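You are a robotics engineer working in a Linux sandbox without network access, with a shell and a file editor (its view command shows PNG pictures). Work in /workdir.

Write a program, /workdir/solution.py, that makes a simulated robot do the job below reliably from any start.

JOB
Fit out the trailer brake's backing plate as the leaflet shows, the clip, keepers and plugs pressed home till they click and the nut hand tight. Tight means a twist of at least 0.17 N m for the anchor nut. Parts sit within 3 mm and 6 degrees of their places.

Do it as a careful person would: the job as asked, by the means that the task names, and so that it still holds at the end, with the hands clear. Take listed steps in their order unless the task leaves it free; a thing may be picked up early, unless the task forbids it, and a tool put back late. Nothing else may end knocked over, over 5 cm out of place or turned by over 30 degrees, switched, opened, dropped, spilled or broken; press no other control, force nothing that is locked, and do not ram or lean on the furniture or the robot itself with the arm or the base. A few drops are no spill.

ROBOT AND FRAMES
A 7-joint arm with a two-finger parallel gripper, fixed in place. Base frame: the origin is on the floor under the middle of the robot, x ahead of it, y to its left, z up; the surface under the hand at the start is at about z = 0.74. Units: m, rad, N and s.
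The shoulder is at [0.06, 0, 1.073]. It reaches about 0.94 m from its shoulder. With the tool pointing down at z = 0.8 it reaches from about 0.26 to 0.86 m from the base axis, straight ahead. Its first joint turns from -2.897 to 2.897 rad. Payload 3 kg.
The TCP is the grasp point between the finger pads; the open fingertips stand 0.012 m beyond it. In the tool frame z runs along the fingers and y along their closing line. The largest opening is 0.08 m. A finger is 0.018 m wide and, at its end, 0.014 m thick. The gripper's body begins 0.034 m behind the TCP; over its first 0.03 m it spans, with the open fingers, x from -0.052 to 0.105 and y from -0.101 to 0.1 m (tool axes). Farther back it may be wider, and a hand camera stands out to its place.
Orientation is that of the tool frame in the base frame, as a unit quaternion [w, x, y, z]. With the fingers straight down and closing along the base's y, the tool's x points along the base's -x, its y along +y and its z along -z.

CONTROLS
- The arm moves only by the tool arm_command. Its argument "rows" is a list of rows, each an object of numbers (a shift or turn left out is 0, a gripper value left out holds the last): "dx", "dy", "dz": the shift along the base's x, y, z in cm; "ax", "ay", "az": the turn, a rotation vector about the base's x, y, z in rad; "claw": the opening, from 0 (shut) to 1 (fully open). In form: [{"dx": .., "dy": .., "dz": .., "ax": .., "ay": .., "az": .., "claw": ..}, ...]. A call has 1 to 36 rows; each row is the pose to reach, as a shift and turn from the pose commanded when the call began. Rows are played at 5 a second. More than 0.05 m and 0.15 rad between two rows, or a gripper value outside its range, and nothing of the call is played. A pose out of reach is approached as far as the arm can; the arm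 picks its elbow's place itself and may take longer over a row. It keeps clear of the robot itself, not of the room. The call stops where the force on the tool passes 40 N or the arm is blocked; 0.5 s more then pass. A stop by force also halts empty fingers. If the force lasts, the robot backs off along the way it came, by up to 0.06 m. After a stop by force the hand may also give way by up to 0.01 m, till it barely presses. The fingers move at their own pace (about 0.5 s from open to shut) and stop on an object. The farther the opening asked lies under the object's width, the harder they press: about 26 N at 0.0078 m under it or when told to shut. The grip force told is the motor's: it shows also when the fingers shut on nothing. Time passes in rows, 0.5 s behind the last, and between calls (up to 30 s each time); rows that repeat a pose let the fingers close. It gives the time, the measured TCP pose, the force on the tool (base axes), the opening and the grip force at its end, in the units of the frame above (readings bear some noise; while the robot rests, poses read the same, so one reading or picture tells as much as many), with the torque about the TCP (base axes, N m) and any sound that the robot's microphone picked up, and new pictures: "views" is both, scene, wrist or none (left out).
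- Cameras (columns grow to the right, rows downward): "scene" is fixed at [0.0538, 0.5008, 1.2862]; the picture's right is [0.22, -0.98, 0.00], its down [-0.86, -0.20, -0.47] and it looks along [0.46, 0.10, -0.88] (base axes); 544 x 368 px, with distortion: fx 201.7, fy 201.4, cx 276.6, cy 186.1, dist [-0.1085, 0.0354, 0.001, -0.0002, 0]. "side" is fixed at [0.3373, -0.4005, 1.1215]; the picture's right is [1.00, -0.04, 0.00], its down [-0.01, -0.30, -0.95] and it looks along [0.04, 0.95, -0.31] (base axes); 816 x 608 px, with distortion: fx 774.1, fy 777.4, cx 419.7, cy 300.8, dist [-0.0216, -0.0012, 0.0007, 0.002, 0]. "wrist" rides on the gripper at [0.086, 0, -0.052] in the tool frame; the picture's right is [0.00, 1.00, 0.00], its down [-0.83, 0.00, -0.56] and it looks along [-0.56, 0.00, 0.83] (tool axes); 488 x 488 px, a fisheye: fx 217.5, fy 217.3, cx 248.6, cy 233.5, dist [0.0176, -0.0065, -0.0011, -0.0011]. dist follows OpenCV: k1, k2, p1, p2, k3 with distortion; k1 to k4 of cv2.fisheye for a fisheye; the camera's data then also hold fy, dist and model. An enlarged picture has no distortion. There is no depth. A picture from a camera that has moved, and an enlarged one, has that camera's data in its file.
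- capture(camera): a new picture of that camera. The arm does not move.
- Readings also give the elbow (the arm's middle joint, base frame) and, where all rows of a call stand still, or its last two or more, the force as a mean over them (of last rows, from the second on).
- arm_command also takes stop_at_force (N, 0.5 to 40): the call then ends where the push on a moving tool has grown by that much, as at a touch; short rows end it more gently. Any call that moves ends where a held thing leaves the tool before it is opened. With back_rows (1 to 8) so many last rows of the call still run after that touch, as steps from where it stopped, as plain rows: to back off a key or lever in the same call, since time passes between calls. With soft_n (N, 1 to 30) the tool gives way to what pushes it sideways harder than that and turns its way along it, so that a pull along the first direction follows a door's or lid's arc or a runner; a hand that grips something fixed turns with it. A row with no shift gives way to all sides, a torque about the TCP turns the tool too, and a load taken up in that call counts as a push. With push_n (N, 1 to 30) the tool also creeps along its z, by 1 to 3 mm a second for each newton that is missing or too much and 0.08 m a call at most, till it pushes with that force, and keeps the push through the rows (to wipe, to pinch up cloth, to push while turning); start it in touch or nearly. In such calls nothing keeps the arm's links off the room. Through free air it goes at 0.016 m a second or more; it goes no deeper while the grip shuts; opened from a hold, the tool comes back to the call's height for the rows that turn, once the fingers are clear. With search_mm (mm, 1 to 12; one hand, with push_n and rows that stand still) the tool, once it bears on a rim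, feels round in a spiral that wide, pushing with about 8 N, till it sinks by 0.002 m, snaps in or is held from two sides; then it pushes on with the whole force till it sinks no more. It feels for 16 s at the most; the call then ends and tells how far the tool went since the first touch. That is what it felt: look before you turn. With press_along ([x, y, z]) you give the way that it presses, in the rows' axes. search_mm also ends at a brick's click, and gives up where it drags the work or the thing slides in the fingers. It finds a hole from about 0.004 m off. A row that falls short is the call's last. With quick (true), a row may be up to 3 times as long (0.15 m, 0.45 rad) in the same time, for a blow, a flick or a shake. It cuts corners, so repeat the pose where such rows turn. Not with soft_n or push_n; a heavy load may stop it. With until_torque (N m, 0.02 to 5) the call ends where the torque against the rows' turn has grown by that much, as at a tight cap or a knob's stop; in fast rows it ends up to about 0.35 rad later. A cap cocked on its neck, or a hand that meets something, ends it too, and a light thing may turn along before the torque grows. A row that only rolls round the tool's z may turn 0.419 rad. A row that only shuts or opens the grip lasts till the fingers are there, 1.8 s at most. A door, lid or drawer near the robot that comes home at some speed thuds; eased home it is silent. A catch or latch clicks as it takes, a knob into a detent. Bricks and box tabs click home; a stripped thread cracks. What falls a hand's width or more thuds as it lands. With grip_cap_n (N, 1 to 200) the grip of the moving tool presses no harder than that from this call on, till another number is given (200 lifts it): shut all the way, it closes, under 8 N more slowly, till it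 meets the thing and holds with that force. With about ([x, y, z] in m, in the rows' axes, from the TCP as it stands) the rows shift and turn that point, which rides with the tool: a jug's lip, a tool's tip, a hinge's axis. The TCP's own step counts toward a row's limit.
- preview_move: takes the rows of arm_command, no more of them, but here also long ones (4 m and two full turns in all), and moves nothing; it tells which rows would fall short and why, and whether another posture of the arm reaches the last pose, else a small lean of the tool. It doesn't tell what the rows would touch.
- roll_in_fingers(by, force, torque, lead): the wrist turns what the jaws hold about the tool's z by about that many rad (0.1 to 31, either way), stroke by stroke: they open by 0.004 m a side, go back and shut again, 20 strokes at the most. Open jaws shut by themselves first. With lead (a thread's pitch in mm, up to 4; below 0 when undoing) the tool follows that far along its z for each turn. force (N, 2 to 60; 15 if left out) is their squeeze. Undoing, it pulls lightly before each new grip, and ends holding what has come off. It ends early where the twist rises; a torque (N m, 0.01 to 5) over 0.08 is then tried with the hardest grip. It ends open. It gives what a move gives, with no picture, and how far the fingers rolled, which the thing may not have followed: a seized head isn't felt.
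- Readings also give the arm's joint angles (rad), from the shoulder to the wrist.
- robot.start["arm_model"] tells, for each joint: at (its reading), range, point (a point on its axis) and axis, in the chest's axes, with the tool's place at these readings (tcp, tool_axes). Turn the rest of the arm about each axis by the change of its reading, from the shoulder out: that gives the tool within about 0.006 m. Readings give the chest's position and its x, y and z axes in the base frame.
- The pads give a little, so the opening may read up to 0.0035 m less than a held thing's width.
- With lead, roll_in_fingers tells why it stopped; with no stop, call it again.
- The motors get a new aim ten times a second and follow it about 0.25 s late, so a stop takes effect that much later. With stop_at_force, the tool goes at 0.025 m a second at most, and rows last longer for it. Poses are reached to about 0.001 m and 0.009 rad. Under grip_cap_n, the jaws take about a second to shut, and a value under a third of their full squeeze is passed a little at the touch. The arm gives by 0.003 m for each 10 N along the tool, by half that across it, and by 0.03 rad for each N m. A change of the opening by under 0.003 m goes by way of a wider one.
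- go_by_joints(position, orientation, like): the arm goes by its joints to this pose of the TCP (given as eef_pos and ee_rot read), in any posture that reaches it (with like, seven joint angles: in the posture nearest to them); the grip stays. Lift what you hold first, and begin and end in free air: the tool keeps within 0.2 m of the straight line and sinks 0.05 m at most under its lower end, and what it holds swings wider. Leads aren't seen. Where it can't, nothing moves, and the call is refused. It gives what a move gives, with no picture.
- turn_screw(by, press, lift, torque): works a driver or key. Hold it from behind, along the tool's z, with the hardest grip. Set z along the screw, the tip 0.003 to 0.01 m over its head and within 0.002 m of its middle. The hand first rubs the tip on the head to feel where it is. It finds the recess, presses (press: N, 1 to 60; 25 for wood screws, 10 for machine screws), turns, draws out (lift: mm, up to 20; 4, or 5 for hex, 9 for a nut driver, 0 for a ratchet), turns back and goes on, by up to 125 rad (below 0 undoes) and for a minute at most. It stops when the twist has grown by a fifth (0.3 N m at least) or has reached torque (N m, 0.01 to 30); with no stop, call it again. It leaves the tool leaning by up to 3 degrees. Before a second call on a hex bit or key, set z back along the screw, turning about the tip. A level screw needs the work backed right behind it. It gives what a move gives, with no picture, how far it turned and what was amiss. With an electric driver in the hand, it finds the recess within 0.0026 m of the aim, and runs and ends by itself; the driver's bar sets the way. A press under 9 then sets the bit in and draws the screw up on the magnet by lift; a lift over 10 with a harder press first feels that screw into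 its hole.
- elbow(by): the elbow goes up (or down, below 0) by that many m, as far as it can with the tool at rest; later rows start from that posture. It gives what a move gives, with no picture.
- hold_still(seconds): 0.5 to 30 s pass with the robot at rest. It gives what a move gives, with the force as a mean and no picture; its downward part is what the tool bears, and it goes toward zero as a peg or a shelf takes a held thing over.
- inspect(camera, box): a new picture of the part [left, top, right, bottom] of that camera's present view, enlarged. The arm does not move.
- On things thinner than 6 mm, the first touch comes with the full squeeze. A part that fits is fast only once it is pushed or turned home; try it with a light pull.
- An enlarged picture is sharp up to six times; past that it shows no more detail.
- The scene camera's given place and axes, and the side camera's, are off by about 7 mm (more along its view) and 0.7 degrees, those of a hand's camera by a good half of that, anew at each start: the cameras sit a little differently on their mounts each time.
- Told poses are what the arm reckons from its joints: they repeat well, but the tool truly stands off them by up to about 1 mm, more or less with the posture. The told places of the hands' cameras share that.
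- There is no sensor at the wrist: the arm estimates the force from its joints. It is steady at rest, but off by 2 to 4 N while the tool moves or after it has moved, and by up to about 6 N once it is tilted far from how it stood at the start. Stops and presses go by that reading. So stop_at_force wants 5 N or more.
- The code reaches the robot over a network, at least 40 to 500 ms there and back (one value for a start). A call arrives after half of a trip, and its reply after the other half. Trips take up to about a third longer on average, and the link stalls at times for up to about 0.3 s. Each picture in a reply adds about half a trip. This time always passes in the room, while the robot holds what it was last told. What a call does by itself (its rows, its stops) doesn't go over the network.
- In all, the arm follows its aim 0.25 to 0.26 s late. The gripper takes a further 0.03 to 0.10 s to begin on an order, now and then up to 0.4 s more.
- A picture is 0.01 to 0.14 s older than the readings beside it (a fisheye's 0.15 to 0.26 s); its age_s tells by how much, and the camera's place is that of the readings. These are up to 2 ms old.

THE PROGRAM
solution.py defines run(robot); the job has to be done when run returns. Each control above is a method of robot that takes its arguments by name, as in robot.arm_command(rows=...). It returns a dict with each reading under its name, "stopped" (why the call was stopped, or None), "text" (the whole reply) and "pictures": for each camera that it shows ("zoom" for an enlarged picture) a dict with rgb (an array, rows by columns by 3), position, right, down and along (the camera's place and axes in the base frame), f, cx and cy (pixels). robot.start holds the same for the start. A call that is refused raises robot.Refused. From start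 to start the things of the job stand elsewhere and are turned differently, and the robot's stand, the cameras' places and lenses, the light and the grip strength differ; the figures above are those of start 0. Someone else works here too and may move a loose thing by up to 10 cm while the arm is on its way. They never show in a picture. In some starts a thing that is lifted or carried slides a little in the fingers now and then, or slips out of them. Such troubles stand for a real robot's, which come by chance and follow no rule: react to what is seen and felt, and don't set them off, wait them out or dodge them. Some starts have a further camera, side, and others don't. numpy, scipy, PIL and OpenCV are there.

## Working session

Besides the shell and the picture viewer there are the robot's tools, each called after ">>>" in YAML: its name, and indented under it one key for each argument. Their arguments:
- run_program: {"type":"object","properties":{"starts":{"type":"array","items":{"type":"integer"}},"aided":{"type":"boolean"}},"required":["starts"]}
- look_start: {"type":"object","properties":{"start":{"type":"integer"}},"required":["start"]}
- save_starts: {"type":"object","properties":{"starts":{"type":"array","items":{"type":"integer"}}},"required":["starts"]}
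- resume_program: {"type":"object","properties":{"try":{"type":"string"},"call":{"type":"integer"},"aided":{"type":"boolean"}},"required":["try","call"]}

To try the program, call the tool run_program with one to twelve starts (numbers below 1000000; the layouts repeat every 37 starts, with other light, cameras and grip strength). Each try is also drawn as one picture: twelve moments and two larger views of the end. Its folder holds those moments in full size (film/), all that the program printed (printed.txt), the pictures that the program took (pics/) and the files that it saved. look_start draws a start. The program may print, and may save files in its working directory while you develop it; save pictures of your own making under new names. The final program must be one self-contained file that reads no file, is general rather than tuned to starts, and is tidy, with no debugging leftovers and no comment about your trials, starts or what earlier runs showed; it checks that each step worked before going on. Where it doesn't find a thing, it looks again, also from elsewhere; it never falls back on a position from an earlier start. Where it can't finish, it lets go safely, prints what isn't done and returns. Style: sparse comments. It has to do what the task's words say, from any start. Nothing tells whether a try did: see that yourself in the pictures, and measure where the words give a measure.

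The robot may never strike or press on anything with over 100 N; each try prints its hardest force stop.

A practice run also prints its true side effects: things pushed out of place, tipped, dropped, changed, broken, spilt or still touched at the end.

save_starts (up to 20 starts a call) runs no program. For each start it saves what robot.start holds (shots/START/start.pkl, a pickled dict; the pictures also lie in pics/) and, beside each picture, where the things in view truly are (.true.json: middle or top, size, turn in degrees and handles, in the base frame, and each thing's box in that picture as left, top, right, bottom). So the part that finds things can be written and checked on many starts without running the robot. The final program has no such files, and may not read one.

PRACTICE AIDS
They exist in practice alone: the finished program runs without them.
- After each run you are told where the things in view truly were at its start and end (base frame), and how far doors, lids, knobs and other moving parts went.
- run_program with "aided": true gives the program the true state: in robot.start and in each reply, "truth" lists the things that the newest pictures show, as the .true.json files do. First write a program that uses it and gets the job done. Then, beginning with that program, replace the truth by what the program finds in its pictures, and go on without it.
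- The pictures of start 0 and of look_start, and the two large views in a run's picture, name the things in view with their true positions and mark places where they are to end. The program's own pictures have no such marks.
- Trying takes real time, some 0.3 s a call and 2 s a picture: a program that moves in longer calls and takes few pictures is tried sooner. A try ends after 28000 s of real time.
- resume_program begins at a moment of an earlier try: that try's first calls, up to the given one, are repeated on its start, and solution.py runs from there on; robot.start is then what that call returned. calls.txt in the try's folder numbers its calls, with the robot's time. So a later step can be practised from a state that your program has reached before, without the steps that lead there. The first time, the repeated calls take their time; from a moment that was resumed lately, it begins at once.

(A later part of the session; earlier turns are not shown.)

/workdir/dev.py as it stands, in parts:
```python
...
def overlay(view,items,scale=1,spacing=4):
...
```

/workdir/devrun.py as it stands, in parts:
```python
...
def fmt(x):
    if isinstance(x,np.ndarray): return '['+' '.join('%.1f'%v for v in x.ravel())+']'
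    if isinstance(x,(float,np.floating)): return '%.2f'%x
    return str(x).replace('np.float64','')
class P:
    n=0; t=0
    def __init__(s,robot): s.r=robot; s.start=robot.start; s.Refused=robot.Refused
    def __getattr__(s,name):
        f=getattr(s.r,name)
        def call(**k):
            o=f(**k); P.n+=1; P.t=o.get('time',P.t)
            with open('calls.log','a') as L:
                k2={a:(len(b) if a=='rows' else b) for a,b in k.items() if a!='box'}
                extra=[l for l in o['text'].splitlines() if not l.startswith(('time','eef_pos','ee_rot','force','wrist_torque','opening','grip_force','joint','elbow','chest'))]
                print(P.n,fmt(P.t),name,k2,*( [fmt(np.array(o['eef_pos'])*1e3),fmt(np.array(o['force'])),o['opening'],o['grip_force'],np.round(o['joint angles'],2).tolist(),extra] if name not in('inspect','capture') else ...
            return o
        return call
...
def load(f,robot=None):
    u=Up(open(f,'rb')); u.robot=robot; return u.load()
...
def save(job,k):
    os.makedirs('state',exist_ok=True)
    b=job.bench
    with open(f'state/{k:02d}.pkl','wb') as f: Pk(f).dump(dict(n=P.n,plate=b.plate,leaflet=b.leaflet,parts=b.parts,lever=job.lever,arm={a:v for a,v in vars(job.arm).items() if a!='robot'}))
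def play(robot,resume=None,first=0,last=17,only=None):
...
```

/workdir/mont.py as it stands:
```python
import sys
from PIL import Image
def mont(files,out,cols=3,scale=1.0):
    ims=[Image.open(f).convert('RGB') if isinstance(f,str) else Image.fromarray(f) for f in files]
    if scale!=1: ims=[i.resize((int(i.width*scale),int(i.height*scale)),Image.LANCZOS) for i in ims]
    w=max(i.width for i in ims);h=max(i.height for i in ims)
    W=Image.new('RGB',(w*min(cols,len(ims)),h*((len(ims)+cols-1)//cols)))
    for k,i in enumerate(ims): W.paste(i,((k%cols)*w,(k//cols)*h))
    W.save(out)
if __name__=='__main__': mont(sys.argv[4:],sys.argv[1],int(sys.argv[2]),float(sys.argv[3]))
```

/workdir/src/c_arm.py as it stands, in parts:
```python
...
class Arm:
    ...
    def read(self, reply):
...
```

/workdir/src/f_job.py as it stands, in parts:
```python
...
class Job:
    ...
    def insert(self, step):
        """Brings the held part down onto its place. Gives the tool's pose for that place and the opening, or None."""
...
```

```bash
cd /workdir && cat runs/010_start1/log.txt; tail -22 runs/010_start1/calls.log | cut -c1-330
```

```text
  34    39 plate [605.4 342.0 760.0] [1.9 -3.0 -10.2 -1.7 1.7 -0.3] True
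  34    39 stock 17 grey shoe [379.7 50.9] 1 q0.79; brown shoe [-384.6 -1.1] 0 q0.76; lever [-186.5 48.2] 1 q0.74; magnet [-139.1 -178.9] 0 q0.75; washer [170.1 -125.0] 0 q0.83; adjuster [378.1 -168.7] 91 q0.55; keeper [427.9 -97.1] 180 q0.78; keeper [202.8 19.8] 0 q0.66; red spring [217.1 -116.5] 0 q0.80; red spring [209.9 -74.5] 0 q0.68; green spring [-169.4 159.4] 37 q0.62; clip [90.2 -161.8] 0 q0.76; seat [214.7 109.3] 0 q0.75; seat [168.1 109.7] 0 q0.73; nut [193.0 -179.3] 0 q0.67; plug [306.2 -116.0] 0 q0.64; plug [87.2 -204.5] 0 q0.63
  34    39 ===== 0 lever cpu 12.80
  38    58 examine lever [('lever', (0.78))] moved [-0.9 -0.3 -0.4] tilt 0.60 gap -1.11
  41    65 pregrasp 0.67 shift [0.5 0.6 -0.4] astray 0.23 tool tilt 0.60 hold [-0.0 -59.9 13.2] open 26.00
  44    71 gripped [-0.3 -0.4 -0.8 2.8 2.2 0.9] 19.50 18.00 [1.4 -1.1 -0.1]
  47    74 in hand 0.52 [0.6 0.4 -0.2 6.0 4.2 4.1] 19.50
  49    77 in hand 0.52 [0.4 0.2 -0.4 0.1 4.1 4.1] 19.50
  50    77 sight [0.0 0.2 -0.3 -0.1 -0.3 -0.2]
  53    81 aligned [0.3 -0.2 -0.6 -2.1 4.2 -7.1] early 0
  54    85 inserted [-0.2 -0.1 0.3 -2.5 -3.0 2.8] None [1.7 -0.3 -2.6]
  57    89 check 0.67 [0.3 0.7 -0.1 1.3 -0.8 3.2]
  57    89 ===== 1 green spring cpu 13.92
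  61    95 examine green spring [('green spring', (0.7))] moved [0.6 1.7 -4.6] tilt 0.00 gap -0.25
  63    99 pregrasp 0.71 shift [0.2 -0.4 -0.3] astray 0.45 tool tilt 0.00 hold [-0.0 -0.0 7.5] open 29.80
  66   104 gripped [0.0 0.3 -0.7 -1.5 1.5 5.7] 20.70 21.80 [0.5 0.8 -1.1]
  69   108 in hand 0.68 [-0.3 -0.1 0.5 -0.1 -1.1 0.0] 20.70
  71   111 in hand 0.56 [-0.1 -0.0 0.1 0.0 -4.1 0.0] 20.70
  72   111 sight [-0.2 0.0 -0.3 -0.0 0.6 -0.1] post [0.1 -59.8 0.0]
  75   115 aligned [-0.4 0.5 -0.5 -1.9 0.3 -2.0] early 0
  76   119 inserted [0.6 -0.1 0.1 -2.0 0.3 6.3] None [2.2 -0.4 -1.9]
  79   123 check 0.46 [1.1 -0.5 -0.7 -0.5 0.9 -0.0]
  79   123 ===== 2 magnet cpu 14.98
  83   129 examine magnet [('magnet', (0.77))] moved [0.0 0.1 0.3] tilt 0.00 gap 0.24
  85   131 pregrasp 0.80 shift [-0.4 0.3 -0.5] astray 0.22 tool tilt 0.00 hold [0.0 0.0 3.5] open 57.80
  88   136 gripped [0.3 0.6 0.8 -1.2 -2.4 0.9] 49.50 49.80 [1.6 -1.6 -1.0]
  91   140 in hand 0.70 [0.6 -0.0 1.2 1.0 -6.6 0.0] 49.50
  93   142 in hand 0.50 [0.1 0.1 -0.1 0.7 0.5 0.0] 49.50
  94   142 sight [0.0 -0.0 0.1 2.1 -0.5 0.7] post [0.5 -59.0 0.0]
  97   146 aligned [0.1 -0.4 -0.5 -1.0 -3.0 5.8] early 0
  98   148 inserted [-0.6 -0.9 28.1 1.8 -3.2 5.8] stopped in row 8: the force on the tool changed by as much as was asked; the commanded pose now lies on the row's line, as far along as the tool got [0.5 -0.6 -2.9]
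 101   151 in hand 0.50 [0.2 -0.0 0.0 0.9 5.8 0.0] 49.50
 102   151 sight [-0.4 -0.4 0.4 2.5 -0.2 1.4] post [0.4 -58.8 0.0]
 105   154 aligned [0.0 0.2 0.3 -6.0 0.5 -1.4] early 0
 106   158 inserted [-0.3 -1.0 -0.2 -0.7 -3.0 -4.2] stopped in row 18: the force on the tool changed by as much as was asked; the commanded pose now lies on the row's line, as far along as the tool got [-2.9 -1.2 -0.6]
 109   162 check 0.52 [0.4 -0.2 -0.2 1.8 -0.4 0.0]
 109   162 ===== 3 clip cpu 16.49
 113   168 examine clip [('plug', (0.12)), ('seat', (0.43)), ('clip', (0.76)), ('nut', (0.37))] moved [-0.8 0.5 0.2] tilt 0.00 gap 0.18
 115   172 pregrasp 0.77 shift [0.4 -0.6 0.2] astray 0.57 tool tilt 0.00 hold [-0.0 0.0 7.1] open 26.00
 118   178 gripped [-0.4 -0.6 0.1 2.3 -0.1 1.0] 17.20 18.00 [0.5 -0.6 0.7]
 121   182 in hand 0.34 [0.5 0.1 -0.6 -0.0 -12.3 0.0] 17.20
 123   184 in hand 0.30 [-0.1 -0.2 0.1 -0.0 -8.9 -0.0] 17.20
 124   184 sight [-0.1 -0.5 0.1 1.2 -0.1 1.2] post [0.2 -58.8 0.0]
 127   188 aligned [0.1 0.4 0.3 1.2 4.0 3.1] early 0
 128   191 inserted [-0.5 -0.8 0.8 0.1 -4.5 -5.6] stopped in row 13: the force on the tool changed by as much as was asked; the commanded pose now lies on the row's line, as far along as the tool got [1.4 -1.6 1.1]
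 131   195 check 0.29 [0.1 -0.1 0.1 -0.1 -0.3 -0.0]
 131   195 done
110 164.80 arm_command {'rows': 8} [552.1 160.3 859.3] [1.6 -0.9 -2.8] 0.0796 0.0 [0.11, 0.28, 0.2, 2.34, -0.1, 0.54, -0.67] ['mean force: [1.34, -1.01, -2.72]']
111 164.80 inspect {'camera': 'wrist'}
112 168.30 arm_command {'rows': 14} [557.1 160.4 859.1] [2.1 -1.4 -1.2] 0.0796 0.1 [-0.12, 0.31, 0.41, 2.32, -0.24, 0.55, -1.96] ['mean force: [1.99, -1.04, -1.39]']
113 168.30 inspect {'camera': 'wrist'}
114 172.50 arm_command {'rows': 11} [554.3 165.0 808.9] [1.2 -1.8 -1.8] 0.0257 0.1 [0.06, 0.41, 0.23, 2.31, -0.22, 0.44, -1.1] []
115 172.50 inspect {'camera': 'wrist'}
116 173.70 arm_command {'rows': 2} [554.2 164.1 792.0] [1.1 0.1 -1.5] 0.0257 0.1 [0.08, 0.46, 0.22, 2.3, -0.24, 0.4, -1.08] []
117 176.70 arm_command {'rows': 12, 'stop_at_force': 7} [553.9 163.6 763.6] [-0.2 -0.1 -1.5] 0.0257 0.0 [0.1, 0.53, 0.18, 2.28, -0.27, 0.35, -1.06] []
118 177.90 arm_command {'rows': 2} [553.8 163.3 763.5] [0.5 -0.6 0.7] 0.0172 36.1 [0.1, 0.53, 0.18, 2.28, -0.27, 0.35, -1.05] ['mean force: [0.07, -0.34, -0.27]']
119 179.70 arm_command {'rows': 6} [554.0 163.5 775.0] [1.8 0.4 -1.2] 0.0172 36.3 [0.09, 0.5, 0.19, 2.29, -0.26, 0.37, -1.06] []
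120 181.70 arm_command {'rows': 7} [553.7 163.7 825.3] [1.1 -0.8 -2.4] 0.0172 36.3 [0.05, 0.37, 0.25, 2.32, -0.2, 0.47, -1.11] ['mean force: [1.0, -0.51, -1.88]']
121 181.70 inspect {'camera': 'wrist'}
122 184.30 arm_command {'rows': 9} [564.0 300.9 833.1] [1.5 -0.1 -2.0] 0.0172 35.9 [0.29, 0.5, 0.24, 2.07, -0.22, 0.6, -0.63] []
123 184.30 inspect {'camera': 'wrist'}
124 184.30 capture {'camera': 'wrist'}
125 185.80 arm_command {'rows': 2} [563.0 299.8 828.7] [0.2 -0.9 0.5] 0.0172 36.3 [0.3, 0.5, 0.24, 2.07, -0.23, 0.6, -0.61] []
126 186.80 arm_command {'rows': 2} [563.5 300.5 829.2] [1.0 -0.8 -0.2] 0.0172 36.2 [0.3, 0.51, 0.24, 2.06, -0.22, 0.61, -0.63] []
127 187.80 arm_command {'rows': 2} [563.6 300.5 829.3] [1.0 -0.8 0.5] 0.0172 35.9 [0.3, 0.51, 0.24, 2.06, -0.22, 0.61, -0.63] []
128 191.30 arm_command {'rows': 13, 'stop_at_force': 7} [563.0 299.3 816.0] [1.4 -1.6 1.1] 0.0172 36.1 [0.3, 0.53, 0.23, 2.07, -0.24, 0.58, -0.61] ['heard: snap', "stopped in row 13: the force on the tool changed by as much as was asked; the commanded pose now lies on the row's line, as far along as the tool got"]
129 192.70 arm_command {'rows': 2} [563.7 299.6 815.9] [1.4 -0.8 -1.6] 0.0261 0.1 [0.31, 0.53, 0.22, 2.06, -0.24, 0.59, -0.61] ['mean force: [1.03, -1.55, -0.26]']
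130 194.70 arm_command {'rows': 7} [563.6 299.9 860.5] [0.8 -0.6 -1.2] 0.0261 0.0 [0.29, 0.44, 0.26, 2.07, -0.2, 0.67, -0.63] ['mean force: [0.97, -0.68, -1.15]']
131 194.70 inspect {'camera': 'wrist'}
```

View /workdir/runs/010_start1/film.png

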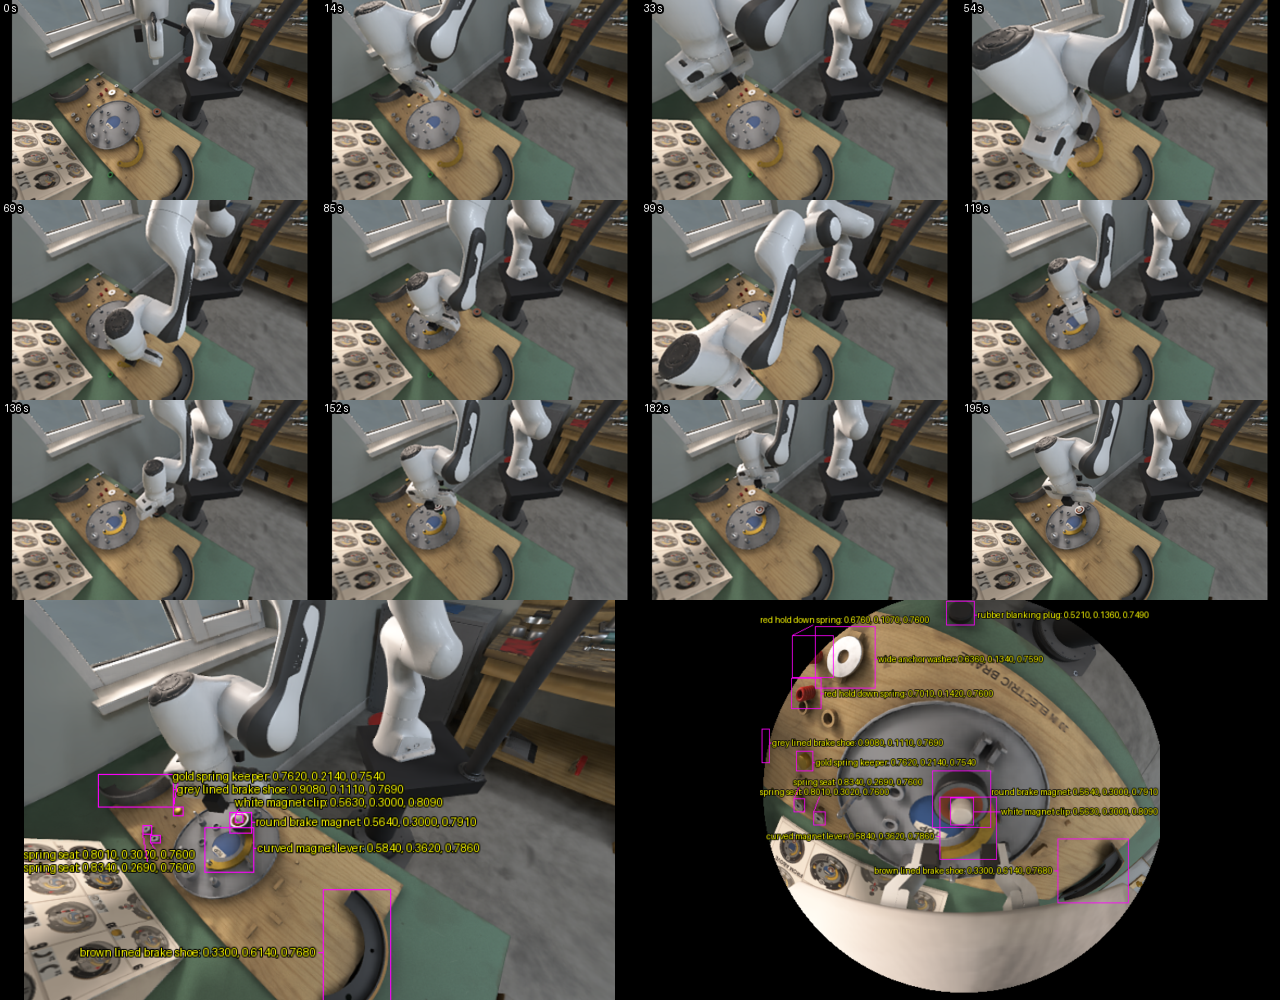

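```bash
cd /workdir && python3 - <<'E'
p='devrun.py'; s=open(p).read()
s=s.replace("""                print(P.n,fmt(P.t),name,k2,""","""                if 'rows' in k:
                    r=k['rows'][-1]; c=np.array([r['dx'],r['dy'],r['dz']])*10; extra=['cmd',fmt(c),'err',fmt((np.array(o['eef_pos'])-P.p)*1e3-c)]+[e[:60] for e in extra if not e.startswith('mean')]
                P.p=np.array(o['eef_pos']) if 'eef_pos' in o else P.p
                print(P.n,fmt(P.t),name,k2,""").replace("n=0; t=0","n=0; t=0; p=np.zeros(3)")
open(p,'w').write(s)
E
cat > solution.py <<'E'
import sys; sys.path.insert(0,'/workdir')
import devrun
def run(robot): devrun.play(robot)
E
cat > show.py <<'E'
import sys,glob
from devrun import *
from dev import overlay,Image
run=glob.glob(f'/workdir/runs/{sys.argv[1]}')[0]
fs=[f for pat in sys.argv[2:] for f in sorted(glob.glob(f'{run}/keep/{pat}.pkl'))]
ims=[]
for f in fs:
    d=load(f); a=d['a']
    for v in d['views'][:2]:
        if d['tag']=='sight': items=[(PLATE,a[0])]+([(KINDS['lever'].shape,a[0]@d['lever'])] if d['lever'] is not None else [])
        elif d['tag']=='examine': items=[(KINDS[a[2]].shape,a[3])]
        elif d['tag']=='survey': items=[]
        else: items=[(KINDS[a[0]].shape,a[2])]
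        im=overlay(v,items,1,7); cv2.putText(im,f.split('/')[-1][:-4],(4,14),0,0.5,(255,255,0)); ims.append(np.pad(im,((0,488-im.shape[0]),(0,488-im.shape[1]),(0,0))))
n=min(len(ims),4 if len(ims)>9 else 3); ims+=[ims[0]*0]*(-len(ims)%n)
im=np.vstack([np.hstack(ims[k:k+n]) for k in range(0,len(ims),n)])
if n==4: im=cv2.resize(im,None,fx=0.75,fy=0.75,interpolation=cv2.INTER_AREA)
Image.fromarray(im).save('/workdir/tmp/s.png')
E
python3 show.py 010_start1 '0049*' '0093*' '0094*' '0123*' '0131*'
```

```text
(no output)
```

View /workdir/tmp/s.png

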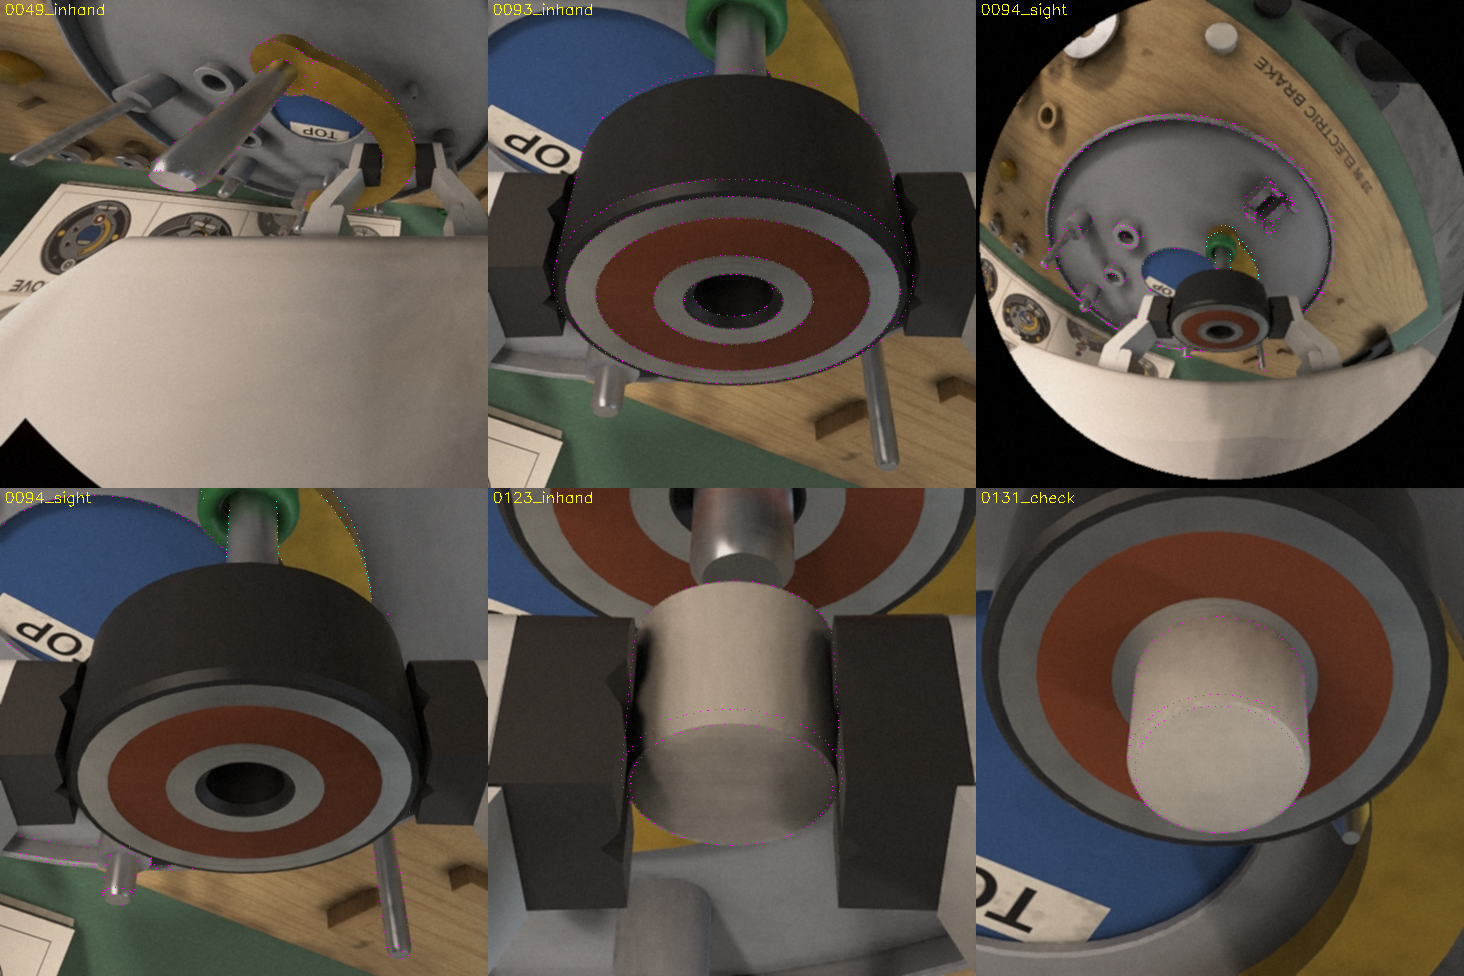

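>>> run_program:
  starts: [1,0]

```text
start 1: the program ran to its end; ended at 1167 s after 654 calls; force stops 0; side effects: none; picture: runs/011_start1/film.png
truly, at the start (base frame, m): curved magnet lever middle [0.506, 0.509, 0.782], turned -45.0 degrees; short green spring middle [0.598, 0.577, 0.746], turned -60.0 degrees; round brake magnet middle [0.38, 0.315, 0.759], turned 145.0 degrees; brown lined brake shoe middle [0.33, 0.614, 0.768], turned -16.0 degrees; grey lined brake shoe middle [0.908, 0.111, 0.769], turned 97.0 degrees; star wheel adjuster middle [0.753, -0.043, 0.763], turned -132.0 degrees; spring seat middle [0.801, 0.302, 0.76], turned -45.0 degrees; red hold down spring middle [0.676, 0.107, 0.76], turned -1.0 degrees; spring seat middle [0.834, 0.269, 0.76], turned -45.0 degrees; red hold down spring middle [0.701, 0.142, 0.76], turned -155.0 degrees; wide anchor washer middle [0.636, 0.134, 0.759], turned -45.0 degrees; white magnet clip middle [0.554, 0.165, 0.756], turned -141.0 degrees; gold spring keeper middle [0.839, -0.028, 0.745], turned -18.0 degrees; rubber blanking plug middle [0.521, 0.136, 0.749], turned -107.0 degrees; gold spring keeper middle [0.762, 0.214, 0.754], turned -157.0 degrees; rubber blanking plug middle [0.739, 0.045, 0.758], turned -25.0 degrees
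truly, at the end (base frame, m): curved magnet lever middle [0.583, 0.362, 0.786], turned -45.0 degrees; short green spring middle [0.563, 0.301, 0.775], turned -92.0 degrees; round brake magnet middle [0.563, 0.301, 0.791], turned 109.0 degrees; brown lined brake shoe middle [0.557, 0.397, 0.781], turned -46.0 degrees; grey lined brake shoe middle [0.659, 0.295, 0.781], turned -45.0 degrees; star wheel adjuster middle [0.531, 0.269, 0.779], turned -45.0 degrees; spring seat middle [0.535, 0.414, 0.786], turned -115.0 degrees; red hold down spring middle [0.536, 0.413, 0.8], turned -35.0 degrees; spring seat middle [0.675, 0.273, 0.786], turned 135.0 degrees; red hold down spring middle [0.676, 0.273, 0.8], turned 84.0 degrees; wide anchor washer middle [0.678, 0.415, 0.785], turned -140.0 degrees; white magnet clip middle [0.563, 0.3, 0.809], turned -115.0 degrees; gold spring keeper middle [0.675, 0.273, 0.817], turned 13.0 degrees; rubber blanking plug middle [0.666, 0.332, 0.771], turned -12.0 degrees; gold spring keeper middle [0.535, 0.413, 0.817], turned -163.0 degrees; rubber blanking plug middle [0.636, 0.289, 0.771], turned 50.0 degrees

start 0: the program ran to its end; ended at 971 s after 573 calls; force stops 0; side effects: none; picture: runs/011_start0/film.png
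truly, at the start (base frame, m): curved magnet lever middle [0.223, 0.65, 0.782], turned -45.0 degrees; short green spring middle [-0.006, 0.66, 0.755], turned 115.0 degrees; round brake magnet middle [0.012, 0.583, 0.759], turned 9.0 degrees; brown lined brake shoe middle [0.113, 0.782, 0.769], turned 50.0 degrees; grey lined brake shoe middle [0.548, 0.292, 0.769], turned -45.0 degrees; star wheel adjuster middle [0.508, 0.125, 0.763], turned 130.0 degrees; spring seat middle [0.518, 0.443, 0.76], turned -45.0 degrees; red hold down spring middle [0.301, 0.233, 0.751], turned 19.0 degrees; spring seat middle [0.552, 0.41, 0.76], turned -45.0 degrees; red hold down spring middle [0.438, 0.337, 0.76], turned 140.0 degrees; wide anchor washer middle [0.354, 0.276, 0.759], turned -45.0 degrees; white magnet clip middle [0.071, 0.443, 0.747], turned 149.0 degrees; gold spring keeper middle [0.626, 0.226, 0.754], turned 73.0 degrees; rubber blanking plug middle [0.589, 0.451, 0.751], turned -47.0 degrees; gold spring keeper middle [0.675, 0.492, 0.746], turned 53.0 degrees; rubber blanking plug middle [0.601, 0.167, 0.751], turned 43.0 degrees
truly, at the end (base frame, m): curved magnet lever middle [0.301, 0.504, 0.786], turned -45.0 degrees; short green spring middle [0.28, 0.442, 0.775], turned 100.0 degrees; round brake magnet middle [0.28, 0.442, 0.791], turned -26.0 degrees; brown lined brake shoe middle [0.274, 0.538, 0.781], turned -45.0 degrees; grey lined brake shoe middle [0.376, 0.437, 0.781], turned -45.0 degrees; star wheel adjuster middle [0.508, 0.125, 0.763], turned 130.0 degrees; spring seat middle [0.518, 0.443, 0.76], turned -45.0 degrees; red hold down spring middle [0.301, 0.233, 0.751], turned 19.0 degrees; spring seat middle [0.552, 0.41, 0.76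], turned -45.0 degrees; red hold down spring middle [0.438, 0.337, 0.76], turned 140.0 degrees; wide anchor washer middle [0.354, 0.276, 0.759], turned -45.0 degrees; white magnet clip middle [0.28, 0.442, 0.809], turned 129.0 degrees; gold spring keeper middle [0.626, 0.226, 0.754], turned 73.0 degrees; rubber blanking plug middle [-0.037, 0.635, 0.758], turned -166.0 degrees; gold spring keeper middle [0.675, 0.492, 0.746], turned 53.0 degrees; rubber blanking plug middle [0.082, 0.651, 0.758], turned 58.0 degrees
Traceback (most recent call last):
  File "/workdir/devrun.py", line 72, in play
    job.fit(step)
    ~~~~~~~^^^^^^
  File "/workdir/src/f_job.py", line 453, in fit
    raise Stuck(f"the {step.kind.name} could not be fitted")
sol.Stuck: the plug could not be fitted
```

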